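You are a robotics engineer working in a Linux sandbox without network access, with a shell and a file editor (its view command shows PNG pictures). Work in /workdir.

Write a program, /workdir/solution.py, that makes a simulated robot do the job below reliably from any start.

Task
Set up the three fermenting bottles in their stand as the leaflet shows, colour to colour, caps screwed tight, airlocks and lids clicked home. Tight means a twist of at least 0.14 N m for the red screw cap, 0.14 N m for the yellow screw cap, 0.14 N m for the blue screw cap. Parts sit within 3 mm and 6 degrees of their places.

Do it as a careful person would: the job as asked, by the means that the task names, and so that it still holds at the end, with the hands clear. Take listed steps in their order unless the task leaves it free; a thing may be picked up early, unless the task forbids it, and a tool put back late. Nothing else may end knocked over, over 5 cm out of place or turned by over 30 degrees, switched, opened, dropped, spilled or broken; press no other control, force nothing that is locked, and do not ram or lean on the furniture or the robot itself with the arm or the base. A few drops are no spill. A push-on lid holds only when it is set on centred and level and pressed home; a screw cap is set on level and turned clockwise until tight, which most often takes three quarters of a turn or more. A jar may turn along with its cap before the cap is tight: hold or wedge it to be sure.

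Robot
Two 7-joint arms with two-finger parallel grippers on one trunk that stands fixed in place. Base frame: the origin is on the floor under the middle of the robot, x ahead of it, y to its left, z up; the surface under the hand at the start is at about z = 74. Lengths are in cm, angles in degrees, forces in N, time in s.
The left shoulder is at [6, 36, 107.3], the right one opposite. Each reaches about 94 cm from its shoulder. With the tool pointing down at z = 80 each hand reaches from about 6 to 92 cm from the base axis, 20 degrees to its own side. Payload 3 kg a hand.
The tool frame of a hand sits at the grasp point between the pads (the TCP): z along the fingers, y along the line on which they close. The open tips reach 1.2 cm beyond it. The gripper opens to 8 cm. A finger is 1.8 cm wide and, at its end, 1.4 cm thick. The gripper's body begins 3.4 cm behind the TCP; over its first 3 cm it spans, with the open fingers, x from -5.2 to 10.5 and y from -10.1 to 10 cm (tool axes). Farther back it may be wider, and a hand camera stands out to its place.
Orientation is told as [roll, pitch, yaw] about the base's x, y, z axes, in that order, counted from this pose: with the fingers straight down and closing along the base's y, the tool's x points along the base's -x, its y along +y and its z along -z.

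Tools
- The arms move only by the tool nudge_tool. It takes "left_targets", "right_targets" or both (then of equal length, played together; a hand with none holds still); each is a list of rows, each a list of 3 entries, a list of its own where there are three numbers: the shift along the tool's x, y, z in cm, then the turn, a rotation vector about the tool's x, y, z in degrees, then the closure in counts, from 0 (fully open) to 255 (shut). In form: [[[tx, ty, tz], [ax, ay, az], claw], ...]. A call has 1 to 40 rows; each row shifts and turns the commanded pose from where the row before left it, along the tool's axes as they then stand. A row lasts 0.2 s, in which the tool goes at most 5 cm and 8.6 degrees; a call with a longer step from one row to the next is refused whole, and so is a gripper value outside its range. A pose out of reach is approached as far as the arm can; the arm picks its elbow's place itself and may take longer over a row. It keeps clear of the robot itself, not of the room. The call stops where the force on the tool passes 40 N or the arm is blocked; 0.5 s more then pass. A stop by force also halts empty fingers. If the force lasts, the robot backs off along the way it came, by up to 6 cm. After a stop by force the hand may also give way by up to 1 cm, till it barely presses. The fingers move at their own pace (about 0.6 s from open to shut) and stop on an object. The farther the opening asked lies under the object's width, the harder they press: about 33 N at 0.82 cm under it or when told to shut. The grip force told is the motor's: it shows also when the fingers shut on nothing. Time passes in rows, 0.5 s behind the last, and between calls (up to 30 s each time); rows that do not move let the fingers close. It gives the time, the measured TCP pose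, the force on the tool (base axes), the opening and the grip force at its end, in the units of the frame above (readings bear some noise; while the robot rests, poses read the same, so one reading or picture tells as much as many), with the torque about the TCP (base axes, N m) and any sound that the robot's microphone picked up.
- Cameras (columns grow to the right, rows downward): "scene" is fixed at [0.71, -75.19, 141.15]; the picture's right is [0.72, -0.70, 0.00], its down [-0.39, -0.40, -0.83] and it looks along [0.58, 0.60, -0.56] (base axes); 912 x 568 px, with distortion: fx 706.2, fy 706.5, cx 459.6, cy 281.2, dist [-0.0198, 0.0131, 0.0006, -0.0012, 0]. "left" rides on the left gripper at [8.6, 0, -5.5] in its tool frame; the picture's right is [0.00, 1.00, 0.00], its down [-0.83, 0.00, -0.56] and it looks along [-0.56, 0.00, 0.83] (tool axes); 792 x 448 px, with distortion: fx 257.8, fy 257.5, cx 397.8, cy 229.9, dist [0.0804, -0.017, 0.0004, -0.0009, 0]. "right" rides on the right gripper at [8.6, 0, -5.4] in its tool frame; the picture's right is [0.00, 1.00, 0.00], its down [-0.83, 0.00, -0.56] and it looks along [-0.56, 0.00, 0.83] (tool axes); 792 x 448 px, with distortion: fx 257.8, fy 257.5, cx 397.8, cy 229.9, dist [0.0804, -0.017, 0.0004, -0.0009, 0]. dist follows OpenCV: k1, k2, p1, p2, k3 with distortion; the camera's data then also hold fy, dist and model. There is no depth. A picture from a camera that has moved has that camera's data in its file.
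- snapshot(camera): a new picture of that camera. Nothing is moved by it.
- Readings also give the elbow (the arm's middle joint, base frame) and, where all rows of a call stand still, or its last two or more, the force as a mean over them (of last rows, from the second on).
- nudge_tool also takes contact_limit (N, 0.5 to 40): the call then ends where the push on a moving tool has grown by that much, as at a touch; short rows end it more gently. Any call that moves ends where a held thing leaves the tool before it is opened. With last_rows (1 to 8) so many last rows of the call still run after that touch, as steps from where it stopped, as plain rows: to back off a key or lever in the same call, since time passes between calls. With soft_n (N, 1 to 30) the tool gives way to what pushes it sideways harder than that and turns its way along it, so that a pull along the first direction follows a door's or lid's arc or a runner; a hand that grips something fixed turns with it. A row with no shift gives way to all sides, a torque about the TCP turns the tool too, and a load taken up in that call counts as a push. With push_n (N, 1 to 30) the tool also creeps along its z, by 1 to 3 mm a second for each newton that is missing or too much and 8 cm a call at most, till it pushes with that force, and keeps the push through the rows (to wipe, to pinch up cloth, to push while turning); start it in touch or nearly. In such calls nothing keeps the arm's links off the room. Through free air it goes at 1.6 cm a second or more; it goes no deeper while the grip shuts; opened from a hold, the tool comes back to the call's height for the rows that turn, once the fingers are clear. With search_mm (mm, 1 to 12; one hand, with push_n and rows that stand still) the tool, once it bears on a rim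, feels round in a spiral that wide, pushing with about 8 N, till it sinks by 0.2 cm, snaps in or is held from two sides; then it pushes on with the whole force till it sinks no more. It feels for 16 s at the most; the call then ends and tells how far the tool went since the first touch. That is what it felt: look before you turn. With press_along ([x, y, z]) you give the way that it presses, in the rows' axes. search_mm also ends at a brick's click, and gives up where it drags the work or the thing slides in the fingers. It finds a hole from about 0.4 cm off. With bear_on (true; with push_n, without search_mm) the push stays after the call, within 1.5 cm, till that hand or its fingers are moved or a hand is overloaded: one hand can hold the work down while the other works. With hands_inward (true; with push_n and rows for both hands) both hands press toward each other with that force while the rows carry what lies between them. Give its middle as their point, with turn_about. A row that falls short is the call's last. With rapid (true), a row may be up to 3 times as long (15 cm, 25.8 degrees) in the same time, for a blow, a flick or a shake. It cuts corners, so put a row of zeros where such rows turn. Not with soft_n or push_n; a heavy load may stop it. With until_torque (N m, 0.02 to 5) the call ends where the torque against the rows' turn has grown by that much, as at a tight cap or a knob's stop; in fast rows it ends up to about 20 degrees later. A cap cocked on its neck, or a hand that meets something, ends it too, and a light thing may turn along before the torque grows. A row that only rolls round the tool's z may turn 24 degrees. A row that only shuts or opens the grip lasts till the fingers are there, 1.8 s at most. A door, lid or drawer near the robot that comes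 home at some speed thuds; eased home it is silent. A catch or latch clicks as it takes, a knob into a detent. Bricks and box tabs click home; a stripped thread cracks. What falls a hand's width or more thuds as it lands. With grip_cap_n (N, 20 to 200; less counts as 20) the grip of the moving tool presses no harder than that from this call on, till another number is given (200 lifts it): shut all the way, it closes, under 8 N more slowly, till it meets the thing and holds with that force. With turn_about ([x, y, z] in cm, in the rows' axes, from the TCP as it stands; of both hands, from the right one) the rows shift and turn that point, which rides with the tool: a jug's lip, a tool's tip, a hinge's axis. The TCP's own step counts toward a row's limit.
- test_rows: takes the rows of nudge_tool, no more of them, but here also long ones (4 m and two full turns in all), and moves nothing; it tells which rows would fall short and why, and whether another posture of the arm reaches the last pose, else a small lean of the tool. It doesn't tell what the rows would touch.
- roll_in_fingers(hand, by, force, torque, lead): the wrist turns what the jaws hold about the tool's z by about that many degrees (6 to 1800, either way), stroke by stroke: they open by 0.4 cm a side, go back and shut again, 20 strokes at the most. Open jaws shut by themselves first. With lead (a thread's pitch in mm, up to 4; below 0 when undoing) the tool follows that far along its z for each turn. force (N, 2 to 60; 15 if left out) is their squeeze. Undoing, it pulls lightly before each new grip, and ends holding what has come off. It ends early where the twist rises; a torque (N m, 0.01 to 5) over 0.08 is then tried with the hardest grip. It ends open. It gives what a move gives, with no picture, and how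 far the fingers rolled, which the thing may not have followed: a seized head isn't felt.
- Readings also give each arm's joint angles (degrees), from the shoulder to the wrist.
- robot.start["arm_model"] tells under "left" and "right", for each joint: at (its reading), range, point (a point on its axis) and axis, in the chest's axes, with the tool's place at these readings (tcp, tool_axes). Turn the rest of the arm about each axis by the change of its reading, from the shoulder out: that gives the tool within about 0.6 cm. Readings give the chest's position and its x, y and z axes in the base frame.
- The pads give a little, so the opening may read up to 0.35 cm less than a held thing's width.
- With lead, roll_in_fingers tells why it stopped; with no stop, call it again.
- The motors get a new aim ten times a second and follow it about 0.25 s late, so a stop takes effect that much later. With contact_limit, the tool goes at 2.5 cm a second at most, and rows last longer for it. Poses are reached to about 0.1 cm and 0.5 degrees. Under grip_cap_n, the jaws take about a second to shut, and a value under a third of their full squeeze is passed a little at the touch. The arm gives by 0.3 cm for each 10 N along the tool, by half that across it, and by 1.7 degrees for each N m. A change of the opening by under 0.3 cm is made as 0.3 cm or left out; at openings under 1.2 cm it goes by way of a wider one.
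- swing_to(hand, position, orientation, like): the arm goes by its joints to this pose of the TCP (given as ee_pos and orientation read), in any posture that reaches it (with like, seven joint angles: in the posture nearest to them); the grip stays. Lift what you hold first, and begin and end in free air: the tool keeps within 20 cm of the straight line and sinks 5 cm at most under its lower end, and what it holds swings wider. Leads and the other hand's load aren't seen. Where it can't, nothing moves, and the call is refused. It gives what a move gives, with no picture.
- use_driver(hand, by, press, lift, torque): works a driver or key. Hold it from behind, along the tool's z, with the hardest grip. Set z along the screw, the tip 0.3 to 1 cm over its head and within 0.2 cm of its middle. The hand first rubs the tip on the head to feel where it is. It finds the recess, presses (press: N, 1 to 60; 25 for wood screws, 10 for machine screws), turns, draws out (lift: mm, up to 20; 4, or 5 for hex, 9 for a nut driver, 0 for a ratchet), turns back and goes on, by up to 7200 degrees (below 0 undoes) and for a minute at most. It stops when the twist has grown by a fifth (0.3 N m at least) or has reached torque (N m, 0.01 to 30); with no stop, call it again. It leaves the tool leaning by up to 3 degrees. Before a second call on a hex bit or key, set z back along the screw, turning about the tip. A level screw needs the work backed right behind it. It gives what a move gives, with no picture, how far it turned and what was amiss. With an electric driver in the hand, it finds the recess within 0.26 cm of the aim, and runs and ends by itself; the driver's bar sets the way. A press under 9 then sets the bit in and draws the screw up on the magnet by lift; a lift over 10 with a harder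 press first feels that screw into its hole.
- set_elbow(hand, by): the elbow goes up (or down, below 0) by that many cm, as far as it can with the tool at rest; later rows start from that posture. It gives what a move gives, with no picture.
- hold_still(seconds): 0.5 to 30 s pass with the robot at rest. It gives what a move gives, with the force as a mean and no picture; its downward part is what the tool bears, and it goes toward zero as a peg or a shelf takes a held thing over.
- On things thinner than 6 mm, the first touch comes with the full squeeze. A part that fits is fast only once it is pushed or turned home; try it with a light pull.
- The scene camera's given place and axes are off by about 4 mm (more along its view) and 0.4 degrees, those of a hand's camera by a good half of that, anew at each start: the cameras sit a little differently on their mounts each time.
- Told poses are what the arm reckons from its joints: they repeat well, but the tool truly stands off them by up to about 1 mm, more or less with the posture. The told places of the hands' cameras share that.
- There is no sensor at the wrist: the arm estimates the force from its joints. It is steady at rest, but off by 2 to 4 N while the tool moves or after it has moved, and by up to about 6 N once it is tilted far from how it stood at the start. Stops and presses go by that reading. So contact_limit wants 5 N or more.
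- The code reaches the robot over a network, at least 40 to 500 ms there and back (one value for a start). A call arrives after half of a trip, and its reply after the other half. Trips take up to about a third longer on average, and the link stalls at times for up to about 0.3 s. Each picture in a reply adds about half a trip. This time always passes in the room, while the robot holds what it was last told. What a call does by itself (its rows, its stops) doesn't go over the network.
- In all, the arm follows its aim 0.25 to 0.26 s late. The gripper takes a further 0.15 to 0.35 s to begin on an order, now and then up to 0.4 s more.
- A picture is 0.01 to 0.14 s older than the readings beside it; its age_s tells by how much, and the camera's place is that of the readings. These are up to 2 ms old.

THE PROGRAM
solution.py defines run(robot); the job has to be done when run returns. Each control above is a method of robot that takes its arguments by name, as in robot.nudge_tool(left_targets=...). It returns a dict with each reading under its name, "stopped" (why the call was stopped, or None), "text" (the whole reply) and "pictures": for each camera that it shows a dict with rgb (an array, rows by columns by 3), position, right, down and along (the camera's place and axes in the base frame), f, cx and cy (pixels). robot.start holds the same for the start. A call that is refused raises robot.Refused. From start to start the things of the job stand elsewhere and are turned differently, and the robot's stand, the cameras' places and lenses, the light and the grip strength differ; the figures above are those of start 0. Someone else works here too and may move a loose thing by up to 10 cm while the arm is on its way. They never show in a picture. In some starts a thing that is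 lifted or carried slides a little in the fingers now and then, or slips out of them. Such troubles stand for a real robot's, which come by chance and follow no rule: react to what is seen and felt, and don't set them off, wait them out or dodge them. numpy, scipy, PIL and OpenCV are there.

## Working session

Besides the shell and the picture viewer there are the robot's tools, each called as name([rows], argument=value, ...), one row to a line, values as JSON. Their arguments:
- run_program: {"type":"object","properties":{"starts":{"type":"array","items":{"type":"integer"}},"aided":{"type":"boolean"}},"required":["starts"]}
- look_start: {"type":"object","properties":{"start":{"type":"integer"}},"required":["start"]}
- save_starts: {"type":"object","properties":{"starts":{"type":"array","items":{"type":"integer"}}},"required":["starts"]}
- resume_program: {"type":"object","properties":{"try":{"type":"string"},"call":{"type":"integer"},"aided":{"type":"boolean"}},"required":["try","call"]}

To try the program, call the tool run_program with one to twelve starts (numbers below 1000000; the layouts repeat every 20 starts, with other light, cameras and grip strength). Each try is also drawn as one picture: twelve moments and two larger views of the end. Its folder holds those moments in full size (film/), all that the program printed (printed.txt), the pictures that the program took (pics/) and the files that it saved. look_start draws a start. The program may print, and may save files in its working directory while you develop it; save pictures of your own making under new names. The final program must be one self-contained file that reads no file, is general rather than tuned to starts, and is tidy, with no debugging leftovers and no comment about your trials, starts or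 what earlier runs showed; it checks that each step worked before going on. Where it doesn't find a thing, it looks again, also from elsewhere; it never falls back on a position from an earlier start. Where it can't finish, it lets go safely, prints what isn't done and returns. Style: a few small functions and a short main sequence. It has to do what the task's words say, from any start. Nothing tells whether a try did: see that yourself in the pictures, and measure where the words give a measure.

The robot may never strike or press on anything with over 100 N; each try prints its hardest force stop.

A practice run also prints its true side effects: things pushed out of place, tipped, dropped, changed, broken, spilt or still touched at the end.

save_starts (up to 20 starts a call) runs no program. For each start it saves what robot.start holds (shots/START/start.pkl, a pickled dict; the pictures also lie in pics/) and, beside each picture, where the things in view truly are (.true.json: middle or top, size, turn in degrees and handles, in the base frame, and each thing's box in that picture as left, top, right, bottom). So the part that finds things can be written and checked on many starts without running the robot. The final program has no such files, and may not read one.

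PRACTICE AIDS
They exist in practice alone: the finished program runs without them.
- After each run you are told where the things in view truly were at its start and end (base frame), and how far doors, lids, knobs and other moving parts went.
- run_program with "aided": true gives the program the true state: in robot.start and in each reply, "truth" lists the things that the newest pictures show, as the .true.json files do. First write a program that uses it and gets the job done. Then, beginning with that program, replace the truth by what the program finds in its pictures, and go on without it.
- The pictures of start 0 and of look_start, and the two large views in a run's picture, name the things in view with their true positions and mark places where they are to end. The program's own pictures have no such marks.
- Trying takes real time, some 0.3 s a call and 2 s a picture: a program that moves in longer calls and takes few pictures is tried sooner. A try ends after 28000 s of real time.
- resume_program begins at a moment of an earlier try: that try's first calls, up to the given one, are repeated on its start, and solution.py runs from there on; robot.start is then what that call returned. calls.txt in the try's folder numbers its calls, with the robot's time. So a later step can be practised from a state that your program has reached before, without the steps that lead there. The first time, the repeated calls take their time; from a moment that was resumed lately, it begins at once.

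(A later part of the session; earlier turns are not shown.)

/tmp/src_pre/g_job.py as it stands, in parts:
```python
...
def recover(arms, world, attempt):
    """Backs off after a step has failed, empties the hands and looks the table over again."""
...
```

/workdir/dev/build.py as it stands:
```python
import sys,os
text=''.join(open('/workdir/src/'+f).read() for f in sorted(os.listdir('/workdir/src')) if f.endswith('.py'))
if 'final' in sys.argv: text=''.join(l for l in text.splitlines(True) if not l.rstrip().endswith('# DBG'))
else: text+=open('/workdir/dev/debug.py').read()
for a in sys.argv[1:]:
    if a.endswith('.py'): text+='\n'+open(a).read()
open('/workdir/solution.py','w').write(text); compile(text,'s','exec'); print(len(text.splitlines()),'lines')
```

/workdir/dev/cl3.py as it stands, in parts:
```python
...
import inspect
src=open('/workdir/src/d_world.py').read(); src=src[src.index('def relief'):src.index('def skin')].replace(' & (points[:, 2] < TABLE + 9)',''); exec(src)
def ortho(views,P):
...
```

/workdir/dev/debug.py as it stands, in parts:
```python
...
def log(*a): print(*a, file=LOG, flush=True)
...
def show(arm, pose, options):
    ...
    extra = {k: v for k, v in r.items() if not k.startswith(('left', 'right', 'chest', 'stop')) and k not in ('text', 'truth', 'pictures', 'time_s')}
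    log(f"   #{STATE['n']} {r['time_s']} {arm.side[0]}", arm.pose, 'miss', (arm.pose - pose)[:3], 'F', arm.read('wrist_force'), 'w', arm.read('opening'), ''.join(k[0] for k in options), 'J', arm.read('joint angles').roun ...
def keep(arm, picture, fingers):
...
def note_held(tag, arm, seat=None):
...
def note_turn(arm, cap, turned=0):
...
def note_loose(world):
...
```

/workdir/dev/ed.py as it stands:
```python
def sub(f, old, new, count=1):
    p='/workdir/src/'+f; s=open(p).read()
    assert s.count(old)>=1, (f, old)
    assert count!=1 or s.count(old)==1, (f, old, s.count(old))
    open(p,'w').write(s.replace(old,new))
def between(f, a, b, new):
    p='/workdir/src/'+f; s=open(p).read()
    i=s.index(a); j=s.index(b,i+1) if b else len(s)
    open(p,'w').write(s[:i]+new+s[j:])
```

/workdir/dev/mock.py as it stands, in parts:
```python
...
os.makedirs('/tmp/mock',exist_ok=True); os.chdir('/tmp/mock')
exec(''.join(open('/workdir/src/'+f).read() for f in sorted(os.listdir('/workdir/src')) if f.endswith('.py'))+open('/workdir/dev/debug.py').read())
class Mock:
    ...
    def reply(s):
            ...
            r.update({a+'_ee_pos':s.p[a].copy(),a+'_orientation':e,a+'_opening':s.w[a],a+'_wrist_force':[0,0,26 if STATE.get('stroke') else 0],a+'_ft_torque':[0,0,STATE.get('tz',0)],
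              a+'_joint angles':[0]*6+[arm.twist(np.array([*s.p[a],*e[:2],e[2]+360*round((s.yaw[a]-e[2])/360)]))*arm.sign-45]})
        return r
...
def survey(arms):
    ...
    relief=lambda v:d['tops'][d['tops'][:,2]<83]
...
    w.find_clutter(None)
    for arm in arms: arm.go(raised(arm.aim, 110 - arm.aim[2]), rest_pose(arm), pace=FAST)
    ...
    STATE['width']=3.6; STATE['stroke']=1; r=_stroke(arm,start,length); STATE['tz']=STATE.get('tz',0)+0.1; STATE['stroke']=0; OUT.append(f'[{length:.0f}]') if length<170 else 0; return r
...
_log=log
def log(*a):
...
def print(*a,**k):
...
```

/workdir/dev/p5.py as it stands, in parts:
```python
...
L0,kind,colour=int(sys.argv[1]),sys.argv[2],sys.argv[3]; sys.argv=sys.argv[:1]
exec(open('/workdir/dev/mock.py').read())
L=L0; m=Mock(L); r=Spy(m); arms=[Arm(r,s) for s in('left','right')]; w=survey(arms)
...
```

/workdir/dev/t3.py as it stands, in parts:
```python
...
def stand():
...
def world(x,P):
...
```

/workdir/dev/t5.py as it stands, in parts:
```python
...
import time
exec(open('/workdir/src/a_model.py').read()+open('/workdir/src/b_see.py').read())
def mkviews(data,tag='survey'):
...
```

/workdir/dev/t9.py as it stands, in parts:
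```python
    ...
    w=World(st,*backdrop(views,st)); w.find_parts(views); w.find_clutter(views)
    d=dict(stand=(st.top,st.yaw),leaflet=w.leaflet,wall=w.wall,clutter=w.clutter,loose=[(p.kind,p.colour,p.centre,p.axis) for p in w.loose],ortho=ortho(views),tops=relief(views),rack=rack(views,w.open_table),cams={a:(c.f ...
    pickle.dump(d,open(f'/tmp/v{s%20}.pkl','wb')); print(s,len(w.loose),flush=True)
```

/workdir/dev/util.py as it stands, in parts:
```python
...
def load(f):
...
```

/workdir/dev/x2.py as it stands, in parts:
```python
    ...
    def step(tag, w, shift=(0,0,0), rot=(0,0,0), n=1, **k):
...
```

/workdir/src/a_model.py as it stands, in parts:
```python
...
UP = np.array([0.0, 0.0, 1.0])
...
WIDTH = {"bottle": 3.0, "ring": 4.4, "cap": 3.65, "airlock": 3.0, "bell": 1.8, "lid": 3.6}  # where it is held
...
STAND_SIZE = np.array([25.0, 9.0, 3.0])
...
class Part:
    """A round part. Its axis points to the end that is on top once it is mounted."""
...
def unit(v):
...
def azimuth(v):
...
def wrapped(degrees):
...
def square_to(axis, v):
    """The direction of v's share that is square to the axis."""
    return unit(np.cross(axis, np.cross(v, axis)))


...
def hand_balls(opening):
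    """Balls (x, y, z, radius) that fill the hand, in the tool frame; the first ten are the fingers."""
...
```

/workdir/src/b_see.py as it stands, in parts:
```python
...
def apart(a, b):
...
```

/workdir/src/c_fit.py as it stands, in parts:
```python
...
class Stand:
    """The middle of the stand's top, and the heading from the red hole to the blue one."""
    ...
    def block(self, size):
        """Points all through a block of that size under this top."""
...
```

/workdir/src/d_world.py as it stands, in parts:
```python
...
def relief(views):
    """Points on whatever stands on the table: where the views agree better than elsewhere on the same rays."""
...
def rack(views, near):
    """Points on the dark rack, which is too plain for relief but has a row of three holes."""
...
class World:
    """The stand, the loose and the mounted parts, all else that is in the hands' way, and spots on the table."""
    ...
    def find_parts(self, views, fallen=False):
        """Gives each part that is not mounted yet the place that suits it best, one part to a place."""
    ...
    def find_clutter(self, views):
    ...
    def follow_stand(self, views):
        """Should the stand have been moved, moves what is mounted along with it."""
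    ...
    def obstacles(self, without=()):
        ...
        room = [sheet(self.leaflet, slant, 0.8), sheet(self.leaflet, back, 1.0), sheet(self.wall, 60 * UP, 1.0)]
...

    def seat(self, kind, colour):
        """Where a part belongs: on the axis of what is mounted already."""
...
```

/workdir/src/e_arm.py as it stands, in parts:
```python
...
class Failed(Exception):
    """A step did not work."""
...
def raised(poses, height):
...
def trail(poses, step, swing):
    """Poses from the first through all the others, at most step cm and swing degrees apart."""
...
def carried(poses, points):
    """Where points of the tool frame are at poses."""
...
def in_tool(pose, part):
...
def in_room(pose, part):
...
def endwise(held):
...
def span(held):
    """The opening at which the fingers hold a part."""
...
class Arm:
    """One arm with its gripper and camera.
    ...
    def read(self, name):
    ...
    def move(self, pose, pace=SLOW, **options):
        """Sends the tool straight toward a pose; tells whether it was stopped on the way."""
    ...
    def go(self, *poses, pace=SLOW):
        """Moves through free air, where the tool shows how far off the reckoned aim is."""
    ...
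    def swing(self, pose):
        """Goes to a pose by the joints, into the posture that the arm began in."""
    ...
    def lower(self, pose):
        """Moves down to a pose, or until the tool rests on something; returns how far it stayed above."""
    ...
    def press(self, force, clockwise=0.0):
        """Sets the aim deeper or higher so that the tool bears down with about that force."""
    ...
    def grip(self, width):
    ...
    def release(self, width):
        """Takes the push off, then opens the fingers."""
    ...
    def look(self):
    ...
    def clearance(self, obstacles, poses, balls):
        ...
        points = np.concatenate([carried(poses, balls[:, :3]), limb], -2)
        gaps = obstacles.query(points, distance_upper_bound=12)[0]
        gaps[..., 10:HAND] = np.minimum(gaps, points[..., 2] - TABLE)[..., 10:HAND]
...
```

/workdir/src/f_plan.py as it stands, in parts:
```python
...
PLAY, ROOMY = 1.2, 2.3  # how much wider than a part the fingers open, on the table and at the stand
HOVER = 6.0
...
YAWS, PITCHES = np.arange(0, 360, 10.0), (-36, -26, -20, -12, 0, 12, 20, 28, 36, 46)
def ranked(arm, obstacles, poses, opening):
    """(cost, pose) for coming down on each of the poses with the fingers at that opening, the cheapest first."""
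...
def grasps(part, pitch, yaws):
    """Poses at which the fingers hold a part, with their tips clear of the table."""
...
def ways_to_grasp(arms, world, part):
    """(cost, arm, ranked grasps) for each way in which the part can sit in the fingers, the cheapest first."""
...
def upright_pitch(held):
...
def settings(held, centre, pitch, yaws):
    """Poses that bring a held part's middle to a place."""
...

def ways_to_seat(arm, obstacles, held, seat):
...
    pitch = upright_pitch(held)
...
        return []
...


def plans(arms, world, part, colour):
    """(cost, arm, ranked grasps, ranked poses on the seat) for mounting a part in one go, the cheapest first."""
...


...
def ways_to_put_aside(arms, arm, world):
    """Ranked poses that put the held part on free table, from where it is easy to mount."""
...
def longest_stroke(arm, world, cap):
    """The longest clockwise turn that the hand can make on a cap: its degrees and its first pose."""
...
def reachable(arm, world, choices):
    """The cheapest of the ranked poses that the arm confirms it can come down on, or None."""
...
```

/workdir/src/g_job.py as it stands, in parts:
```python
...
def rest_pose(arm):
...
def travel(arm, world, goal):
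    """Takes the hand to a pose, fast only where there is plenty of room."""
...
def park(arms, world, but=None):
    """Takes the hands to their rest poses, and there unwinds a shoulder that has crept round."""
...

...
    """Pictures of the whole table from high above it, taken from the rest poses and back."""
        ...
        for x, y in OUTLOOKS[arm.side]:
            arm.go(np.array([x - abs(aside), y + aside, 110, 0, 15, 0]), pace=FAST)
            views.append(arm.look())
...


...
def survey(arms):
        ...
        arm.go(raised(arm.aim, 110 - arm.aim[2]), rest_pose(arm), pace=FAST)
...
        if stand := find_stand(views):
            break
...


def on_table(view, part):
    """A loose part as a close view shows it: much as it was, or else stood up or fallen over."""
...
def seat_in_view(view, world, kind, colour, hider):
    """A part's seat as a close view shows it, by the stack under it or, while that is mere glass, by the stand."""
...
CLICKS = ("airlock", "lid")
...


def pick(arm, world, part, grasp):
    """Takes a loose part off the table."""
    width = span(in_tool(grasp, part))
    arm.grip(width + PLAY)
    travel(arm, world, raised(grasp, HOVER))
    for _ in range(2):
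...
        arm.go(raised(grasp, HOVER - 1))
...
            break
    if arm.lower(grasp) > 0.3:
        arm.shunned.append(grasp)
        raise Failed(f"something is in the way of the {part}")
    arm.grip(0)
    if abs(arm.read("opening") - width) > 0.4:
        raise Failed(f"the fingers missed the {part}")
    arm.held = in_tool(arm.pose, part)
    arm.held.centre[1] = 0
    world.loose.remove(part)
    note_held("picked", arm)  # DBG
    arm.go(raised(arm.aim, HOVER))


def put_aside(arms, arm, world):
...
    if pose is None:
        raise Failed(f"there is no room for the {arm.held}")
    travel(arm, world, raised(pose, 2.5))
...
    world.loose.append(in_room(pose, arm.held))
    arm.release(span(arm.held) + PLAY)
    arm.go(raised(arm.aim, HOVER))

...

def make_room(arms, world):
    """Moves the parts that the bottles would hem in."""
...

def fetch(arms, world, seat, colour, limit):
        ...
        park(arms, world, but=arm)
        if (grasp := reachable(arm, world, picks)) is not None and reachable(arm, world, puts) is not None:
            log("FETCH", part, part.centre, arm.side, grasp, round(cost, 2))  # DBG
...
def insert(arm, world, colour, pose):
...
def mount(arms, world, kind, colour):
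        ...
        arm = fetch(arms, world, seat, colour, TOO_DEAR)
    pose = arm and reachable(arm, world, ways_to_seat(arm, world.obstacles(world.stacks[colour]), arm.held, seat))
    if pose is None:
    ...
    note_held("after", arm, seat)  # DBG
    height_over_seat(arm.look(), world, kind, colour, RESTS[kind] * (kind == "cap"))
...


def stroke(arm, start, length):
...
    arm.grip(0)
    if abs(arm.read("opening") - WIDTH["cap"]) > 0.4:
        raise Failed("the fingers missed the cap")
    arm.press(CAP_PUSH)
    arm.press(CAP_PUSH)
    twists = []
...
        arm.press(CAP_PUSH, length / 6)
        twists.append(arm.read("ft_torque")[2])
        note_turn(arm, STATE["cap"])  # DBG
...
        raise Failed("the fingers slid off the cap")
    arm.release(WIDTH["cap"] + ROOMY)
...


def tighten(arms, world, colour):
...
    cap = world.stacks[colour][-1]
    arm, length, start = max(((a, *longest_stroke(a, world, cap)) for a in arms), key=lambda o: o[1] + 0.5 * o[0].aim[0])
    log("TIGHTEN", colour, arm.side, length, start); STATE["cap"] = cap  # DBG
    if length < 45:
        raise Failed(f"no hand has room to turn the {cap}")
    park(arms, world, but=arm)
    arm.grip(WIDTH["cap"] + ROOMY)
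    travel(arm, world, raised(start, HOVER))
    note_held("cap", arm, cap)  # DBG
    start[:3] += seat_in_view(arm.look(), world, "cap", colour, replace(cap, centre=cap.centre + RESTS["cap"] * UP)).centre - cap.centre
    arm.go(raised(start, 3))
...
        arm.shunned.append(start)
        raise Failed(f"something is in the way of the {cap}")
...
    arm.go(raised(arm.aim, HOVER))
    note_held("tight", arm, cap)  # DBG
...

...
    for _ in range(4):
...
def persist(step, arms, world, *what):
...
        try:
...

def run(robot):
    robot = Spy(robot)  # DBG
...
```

```bash
cd /workdir && python - <<'EOF'
import sys; sys.path.insert(0,'/workdir/dev')
from ed import *
between('f_plan.py','def ways_to_seat(','def plans(','''def ways_to_seat(arm, obstacles, held, seat):
    """Ranked poses that set the held part on its seat; dearer where the hand hides the seat from the camera."""
    pitch = upright_pitch(held)
    if endwise(held) or abs(pitch) > 80:
        return []
    puts = ranked(arm, obstacles, settings(held, seat.centre, pitch, YAWS), span(held) + ROOMY)
    return [(cost + 1.0 * (pitch > 55), pose) for cost, pose in puts]


''')
sub('g_job.py','NUDGES = [(0, 0), (0, 0), (0.2, 0), (-0.2, 0), (0, 0.2), (0, -0.2)]\nTIGHT, CAP_PUSH = 0.14, 26.0  # N m, N',
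'''NUDGES = [(0, 0), (0, 0), (0.22, 0), (-0.22, 0), (0, 0.22), (0, -0.22), (0.45, 0), (-0.45, 0)]
TIGHT, CAP_PUSH, THREAD = 0.14, 22.0, 540.0  # N m, N, degrees''')
between('g_job.py','def pick(','def make_room(','''def pick(arm, world, part, grasp):
    """Takes a loose part off the table."""
    width = span(in_tool(grasp, part))
    arm.grip(width + PLAY)
    travel(arm, world, raised(grasp, HOVER))
    for _ in range(2):
        before, seen = replace(part), on_table(arm.look(), part)
        part.centre, part.axis = seen.centre, seen.axis
        swung = wrapped(azimuth(part.axis) - azimuth(before.axis)) if part.lying else 0
        if part.lying != before.lying or abs(swung) > 40:
            raise Failed(f"the {part} does not rest as it seemed to")
        grasp = grasps(part, grasp[4], [grasp[5] + swung])[0]
        arm.go(raised(grasp, HOVER - 1))
        if apart(part.centre, before.centre) < 0.6:
            break
    if arm.lower(grasp) > 0.3:
        arm.shunned.append(grasp)
        raise Failed(f"something is in the way of the {part}")
    arm.grip(0)
    if abs(arm.read("opening") - width) > 0.4:
        raise Failed(f"the fingers missed the {part}")
    arm.held = in_tool(arm.pose, part)
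    arm.held.centre[1] = 0
    world.loose.remove(part)
    note_held("picked", arm)  # DBG
    arm.go(raised(arm.aim, HOVER))


def put_aside(arms, arm, world):
    """Sets the held part down on free table."""
    pose = reachable(arm, world, ways_to_put_aside(arms, arm, world))
    if pose is None:
        raise Failed(f"there is no room for the {arm.held}")
    travel(arm, world, raised(pose, 2.5))
    if arm.lower(raised(pose, -0.3)) > 1.8:
        arm.shunned.append(pose)
        raise Failed(f"the {arm.held} does not get down to the table")
    world.loose.append(in_room(pose, arm.held))
    arm.release(span(arm.held) + PLAY)
    arm.go(raised(arm.aim, HOVER))


def shift(arms, world, part):
    """Moves a part from where it is hard to mount to where that is easy."""
    for _, arm, picks in ways_to_grasp(arms, world, part)[:6]:
        park(arms, world, but=arm)
        if (grasp := reachable(arm, world, picks)) is not None:
            log("SHIFT", part, part.centre, arm.side, grasp, picks[0][0])  # DBG
            pick(arm, world, part, grasp)
            return put_aside(arms, arm, world)
    raise Failed(f"no hand gets at the {part}")


''')
sub('g_job.py','reachable(arm, picks)) is not None and reachable(arm, puts)','reachable(arm, world, picks)) is not None and reachable(arm, world, puts)')
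sub('g_job.py','reachable(arm, ways_to_seat(','reachable(arm, world, ways_to_seat(')
sub('g_job.py','    world.stacks[colour].append(seat)\n','    world.stacks[colour].append(replace(seat, centre=np.append(place[:2], seat.centre[2])))\n')
sub('g_job.py','''    height_over_seat(arm.look(), world, kind, colour, RESTS[kind] * (kind == "cap"))
    world.stacks[colour].append(replace(seat, centre=np.append(place[:2], seat.centre[2])))
''','''    height_over_seat(arm.look(), world, kind, colour, RESTS[kind] * (kind == "cap"))
    world.stacks[colour].append(world.seat(kind, colour))
''')
between('g_job.py','def stroke(','def run(','''def stroke(arm, start, length):
    """Grips the cap, bears down so that its bottle stays put, and turns; returns how far, and the mean twist."""
    arm.go(start, start, pace=(1.2, 8))
    arm.grip(0)
    if abs(arm.read("opening") - WIDTH["cap"]) > 0.4:
        raise Failed("the fingers missed the cap")
    arm.press(CAP_PUSH)
    arm.press(CAP_PUSH)
    twists = []
    while not twists or len(twists) < 6 and arm.pose[2] > start[2] - 0.55:
        arm.press(CAP_PUSH, length / 6)
        twists.append(arm.read("ft_torque")[2])
        note_turn(arm, STATE["cap"])  # DBG
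    if arm.pose[2] < start[2] - 1.2:
        raise Failed("the fingers slid off the cap")
    arm.release(WIDTH["cap"] + ROOMY)
    return len(twists) * length / 6, np.mean(twists)


def tighten(arms, world, colour):
    """Screws a cap down by two turns or more, until a stroke takes enough more twist than the free-running first."""
    cap = world.stacks[colour][-1]
    arm, length, start = max(((a, *longest_stroke(a, world, cap)) for a in arms), key=lambda o: o[1] + 0.5 * o[0].aim[0])
    log("TIGHTEN", colour, arm.side, length, start); STATE["cap"] = cap  # DBG
    if length < 45:
        raise Failed(f"no hand has room to turn the {cap}")
    park(arms, world, but=arm)
    arm.grip(WIDTH["cap"] + ROOMY)
    travel(arm, world, raised(start, HOVER))
    note_held("cap", arm, cap)  # DBG
    start[:3] += seat_in_view(arm.look(), world, "cap", colour, replace(cap, centre=cap.centre + RESTS["cap"] * UP)).centre - cap.centre
    arm.go(raised(start, 3))
    if arm.lower(raised(start, RESTS["cap"])) > 0.3:
        arm.shunned.append(start)
        raise Failed(f"something is in the way of the {cap}")
    turned, twists = 0, []
    while turned < 720 or twists[-1] - twists[0] < TIGHT and turned < 1400:
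        degrees, twist = stroke(arm, raised(start, 0.05 + RESTS["cap"] * max(0, 1 - turned / THREAD)), length)
        turned, twists = turned + degrees, [*twists, twist]
    arm.go(raised(arm.aim, HOVER))
    note_held("tight", arm, cap)  # DBG
    if height_over_seat(arm.look(), world, "cap", colour, 0) > 0.3:
        raise Failed(f"the {cap} is not screwed down")
    print(f"the {cap} is down, with a twist of {twists[-1] - twists[0]:.2f} N m")
    log("TWISTS", np.array(twists))  # DBG


def withdraw(arm, world):
    """Takes a hand straight up and to its rest pose, by the joints where there is no other way."""
    if arm.held is None:
        arm.release(max(arm.read("opening") + PLAY, 3))
    arm.move(raised(arm.aim, np.clip(102 - arm.aim[2], 0, 8)))
    arm.aim = arm.pose
    arm.look()  # DBG
    try:
        travel(arm, world, rest_pose(arm))
    except Failed:
        arm.move(raised(arm.aim, max(0, 109 - arm.aim[2])))
        arm.swing(rest_pose(arm))


def empty_hands(arms, world):
    """Backs both hands off and puts down what they hold."""
    for _ in range(4):
        try:
            for arm in sorted(arms, key=lambda a: a.held is not None):
                withdraw(arm, world)
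                if arm.held:
                    put_aside(arms, arm, world)
                    withdraw(arm, world)
                arm.grip(8)
            return
        except Failed as trouble:
            print(f"{trouble}; backing off")
            log("FAILED2", trouble)  # DBG
    raise Failed("the hands do not get clear")


def persist(step, arms, world, *what):
    """Tries a step until it works, looking the table over again after each failure; tells whether it did."""
    for shift in (0, 5, -5, 0, 5):
        try:
            step(arms, world, *what)
            return True
        except Failed as trouble:
            print(f"{trouble}; looking again")
            log("FAILED", trouble)  # DBG
        empty_hands(arms, world)
        views = tour(arms, shift)
        world.follow_stand(views)
        world.find_parts(views, fallen=True)
        note_loose(world)  # DBG
    return False


''')
sub('g_job.py','''        park(arms, world)
    except Failed''','''        empty_hands(arms, world)
    except Failed''')
s=open('/workdir/src/g_job.py').read()
s=s.replace('for shift in (0, 5, -5, 0, 5):','for aside in (0, 5, -5, 0, 5):').replace('views = tour(arms, shift)\n        world','views = tour(arms, aside)\n        world')
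s=s.replace('def tour(arms, shift):','def tour(arms, aside):').replace('x - abs(shift), y + shift','x - abs(aside), y + aside').replace('for shift in (0, 6, -6):\n        views = tour(arms, shift)','for aside in (0, 6, -6):\n        views = tour(arms, aside)')
open('/workdir/src/g_job.py','w').write(s)

# dev helpers
s=open('/workdir/dev/debug.py').read()
s=s.replace("""''.join(k[0] for k in options),""","""''.join(k[0] for k in options), 'J', arm.read('joint angles').round().astype(int),""")
open('/workdir/dev/debug.py','w').write(s)
s=open('/workdir/dev/mock.py').read()
s=s.replace("[0]*6+[(s.yaw[a]-azimuth(s.p[a]-arm.shoulder))*arm.sign]","[0]*6+[arm.twist(np.array([*s.p[a],*e[:2],e[2]+360*round((s.yaw[a]-e[2])/360)]))*arm.sign-45]")
s=s.replace("    w.find_clutter(None)","    global rack; rack=lambda *a:d.get('rack',np.empty((0,3)))\n    w.find_clutter(None)")
s=s.replace("""def recover(arms,world,attempt):
    for a in arms: a.held=None
""","""def tour(*a): return []
World.follow_stand=lambda *a:None
World.find_parts=lambda *a,**k:None
""")
open('/workdir/dev/mock.py','w').write(s)
s=open('/workdir/dev/t9.py').read()
s=s.replace("tops=relief(views),","tops=relief(views),rack=rack(views,w.open_table),")
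open('/workdir/dev/t9.py','w').write(s)
EOF
export OMP_NUM_THREADS=1; python dev/build.py; (python dev/t9.py 20 21 22 23 24 25 26 27 28 29 > /tmp/o1 2>&1 &  python dev/t9.py 30 31 32 33 34 35 36 37 38 39 > /tmp/o2 2>&1; wait); cat /tmp/o1 /tmp/o2 | tr '\n' ';'
```

```text
1413 lines
20 18;21 18;22 18;23 18;24 18;25 18;26 18;27 18;28 18;29 18;30 18;31 18;32 18;33 18;34 18;35 18;36 18;37 18;38 18;39 18;
```

```bash
cd /workdir && export OMP_NUM_THREADS=1; (timeout 550 python dev/mock.py 0 1 2 3 4 5 6 7 8 9 > /tmp/o1 2>&1 &  timeout 550 python dev/mock.py 10 11 12 13 14 15 16 17 18 19 > /tmp/o2 2>&1; wait); cat /tmp/o1 /tmp/o2 | cut -c1-600
```

```text
0 time 1016 calls 444 tests 111 pics 64 cpu 92 SHIFT yellow ring [87. 23.] p46 2.7; yellow airlock [ 57. -32.] p36 3.09; SHIFT red airlock [ 60. -55.] p12 0.3; blue airlock [ 85. -45.] p20 3.46;
1 time 1075 calls 463 tests 117 pics 65 cpu 98 SHIFT blue ring [68. 10.] p0 0.5; yellow airlock [ 54. -16.] p20 3.33; SHIFT red airlock [ 65. -15.] p0 1.9; SHIFT blue airlock [ 72. -43.] p12 0.6;
2 time 989 calls 436 tests 110 pics 63 cpu 86 SHIFT red airlock [ 75. -24.] p-12 2.3;
3 time 985 calls 443 tests 109 pics 64 cpu 101 SHIFT red airlock [ 82. -52.] p12 0.6; SHIFT blue airlock [ 58. -33.] p20 0.4;
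4 time 1045 calls 448 tests 113 pics 64 cpu 100 yellow airlock [ 72. -37.] p12 2.93; SHIFT red airlock [ 67. -50.] p28 0.5; SHIFT blue airlock [ 76. -30.] p0 0.4;
10 time 913 calls 418 tests 99 pics 62 cpu 74 
11 time 1026 calls 445 tests 112 pics 64 cpu 127 SHIFT yellow airlock [ 52. -32.] p46 2.6; SHIFT red airlock [ 53. -39.] p20 0.6; blue airlock [ 82. -39.] p-12 2.82;
12 time 1021 calls 442 tests 111 pics 63 cpu 77 SHIFT red airlock [ 80. -41.] p0 0.5;
13 time 1043 calls 448 tests 111 pics 64 cpu 150 blue cap [76. 22.] p46 3.13; SHIFT red airlock [ 58. -43.] p46 6.2; SHIFT blue airlock [ 72. -33.] p-12 1.5;
```

```bash
cd /workdir && export OMP_NUM_THREADS=1; (timeout 570 python dev/mock.py 5 6 7 8 9 > /tmp/o2 2>&1 &) ; timeout 400 python -m cProfile -o /tmp/prof dev/mock.py 14 | cut -c1-500; python -c "
import pstats; pstats.Stats('/tmp/prof').sort_stats('tottime').print_stats(12)" | cut -c1-160 | tail -20
```

```text
14 time 1024 calls 449 tests 112 pics 65 cpu 188 SHIFT yellow airlock [ 55. -37.] p12 1.0; SHIFT red airlock [ 50. -44.] p20 0.5; SHIFT blue airlock [ 61. -29.] p20 0.9;
         97983566 function calls (97686006 primitive calls) in 191.192 seconds

   Ordered by: internal time
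   List reduced from 2411 to 12 due to restriction <12>

   ncalls  tottime  percall  cumtime  percall filename:lineno(function)
    15192   90.581    0.006  106.869    0.007 <string>:814(clearance)
    84328    8.652    0.000   59.134    0.001 <string>:781(posture)
   231416    7.420    0.000    8.731    0.000 <string>:624(frame)
  1337588    4.380    0.000    4.380    0.000 {method 'reduce' of 'numpy.ufunc' objects}
   807529    2.820    0.000    8.230    0.000 <string>:54(unit)
19001355/19000041    2.203    0.000    2.203    0.000 {built-in method builtins.len}
      518    1.844    0.004   14.995    0.029 <string>:579(obstacles)
```

```bash
cd /workdir && export OMP_NUM_THREADS=1; cat /tmp/o2 | cut -c1-500; cat > /tmp/t.py <<'EOF'
import sys; sys.path.insert(0,'/workdir/dev')
from lib import *
class R: start=pickle.load(open('/workdir/shots/0/start.pkl','rb'))
arm=Arm(R,'right')
d=pickle.load(open('/tmp/v14.pkl','rb')); w=World(Stand(*d['stand']),d['leaflet'],d['wall'],d['clutter']); w.loose=[Part(*p) for p in d['loose']]
ob=w.obstacles(); print(ob.n)
P=trail([np.array([50,-40,78,0,0,0.]),np.array([50,-40,104,0,0,0.]),np.array([62,0,104,0,0,90.]),np.array([62,0,90,0,0,90.])],2.5,12)
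pts=carried(P,hand_balls(4)[:,:3]); ref=ob.query(pts,distance_upper_bound=12)[0]
for kw in [{},dict(balanced_tree=False),dict(balanced_tree=False,leafsize=48),dict(balanced_tree=False,compact_nodes=False,leafsize=32)]:
    t=time.time(); T=cKDTree(ob.data,**kw); tb=time.time()-t
    for eps in (0,0.1,0.3):
        t=time.time()
        for _ in range(20): g=T.query(pts,distance_upper_bound=12,eps=eps)[0]
        m=ref<6
        print(kw,eps,'build %.1f ms query %.2f ms'%(tb*1e3,(time.time()-t)*50),'err',abs(g[m]-ref[m]).max().round(2))
EOF
python /tmp/t.py
```

```text
5 time 999 calls 431 tests 107 pics 63 cpu 93 SHIFT blue airlock [ 54. -31.] p12 1.7;
6 time 957 calls 431 tests 106 pics 63 cpu 84 red airlock [ 79. -52.] p12 3.45; SHIFT blue airlock [ 63. -40.] p12 0.7;
18522
{} 0 build 5.3 ms query 13.70 ms err 0.0
{} 0.1 build 5.3 ms query 9.74 ms err 0.0
{} 0.3 build 5.3 ms query 7.19 ms err 0.0
{'balanced_tree': False} 0 build 2.9 ms query 21.95 ms err 0.0
{'balanced_tree': False} 0.1 build 2.9 ms query 18.95 ms err 0.0
{'balanced_tree': False} 0.3 build 2.9 ms query 12.94 ms err 0.0
{'balanced_tree': False, 'leafsize': 48} 0 build 2.7 ms query 14.15 ms err 0.0
{'balanced_tree': False, 'leafsize': 48} 0.1 build 2.7 ms query 11.59 ms err 0.0
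{'balanced_tree': False, 'leafsize': 48} 0.3 build 2.7 ms query 8.38 ms err 0.0
{'balanced_tree': False, 'compact_nodes': False, 'leafsize': 32} 0 build 2.3 ms query 8.78 ms err 0.0
{'balanced_tree': False, 'compact_nodes': False, 'leafsize': 32} 0.1 build 2.3 ms query 7.62 ms err 0.19
{'balanced_tree': False, 'compact_nodes': False, 'leafsize': 32} 0.3 build 2.3 ms query 4.82 ms err 0.19
```

```bash
cd /workdir && export OMP_NUM_THREADS=1; python - <<'EOF'
import sys; sys.path.insert(0,'/workdir/dev')
from ed import *
sub('e_arm.py','obstacles.query(points, distance_upper_bound=12)','obstacles.query(points, eps=0.2, distance_upper_bound=10)')
sub('d_world.py','''        return cKDTree(np.vstack([*room, self.clutter, self.stand.block(STAND_SIZE), *map(skin, parts)]))''',
'''        points = np.vstack([*room, self.clutter, self.stand.block(STAND_SIZE), *map(skin, parts)])
        return cKDTree(points, leafsize=32, compact_nodes=False, balanced_tree=False)''')
sub('a_model.py','return unit(np.cross(axis, np.cross(v, axis)))','return unit(v - axis * (v * axis).sum(-1, keepdims=True))')
EOF
pkill -f mock.py; (timeout 550 python dev/mock.py 7 8 9 15 > /tmp/o1 2>&1 &  timeout 550 python dev/mock.py 16 17 18 19 > /tmp/o2 2>&1; wait); cat /tmp/o1 /tmp/o2 | cut -c1-600
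```

```text
7 time 1114 calls 471 tests 120 pics 66 cpu 73 SHIFT yellow airlock [ 67. -21.] p0 0.8; SHIFT yellow airlock [ 60. -40.] p20 0.6; SHIFT red airlock [ 67. -34.] p0 1.5; SHIFT blue airlock [ 75. -45.] p0 2.2;
8 time 1033 calls 455 tests 114 pics 65 cpu 53 SHIFT blue lid [ 71. -21.] p0 0.5; SHIFT red airlock [ 63. -60.] p36 1.1; SHIFT blue airlock [ 87. -48.] p-12 1.9;
9 time 985 calls 436 tests 109 pics 63 cpu 24 yellow ring [71. -5.] p20 3.41; SHIFT red airlock [ 82. -41.] p0 0.4;
15 time 1053 calls 458 tests 113 pics 65 cpu 42 SHIFT red lid [ 68. -12.] p0 0.9; yellow airlock [ 74. -38.] p28 3.42; SHIFT red airlock [ 55. -48.] p20 0.6; SHIFT blue airlock [ 64. -42.] p0 7.1; yellow lid [ 68. -31.] p-20 2.88;
16 time 1036 calls 446 tests 113 pics 64 cpu 41 SHIFT yellow ring [67.  4.] p0 0.6; SHIFT red airlock [ 75. -25.] p0 1.8;
17 time 1147 calls 482 tests 124 pics 66 cpu 81 SHIFT yellow ring [ 56. -27.] p12 2.3; SHIFT yellow airlock [ 67. -67.] p12 0.2; SHIFT red airlock [ 48. -42.] p20 1.1; SHIFT blue airlock [ 64. -48.] p-12 5.6;
18 time 943 calls 416 tests 103 pics 62 cpu 33 red airlock [ 76. -29.] p-12 3.43;
19 time 997 calls 428 tests 108 pics 62 cpu 33 yellow airlock [ 53. -38.] p28 3.41;
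```

```bash
cd /workdir && python dev/build.py && rm -rf /tmp/src_021 && cp -r src /tmp/src_021
```

```text
1414 lines
```

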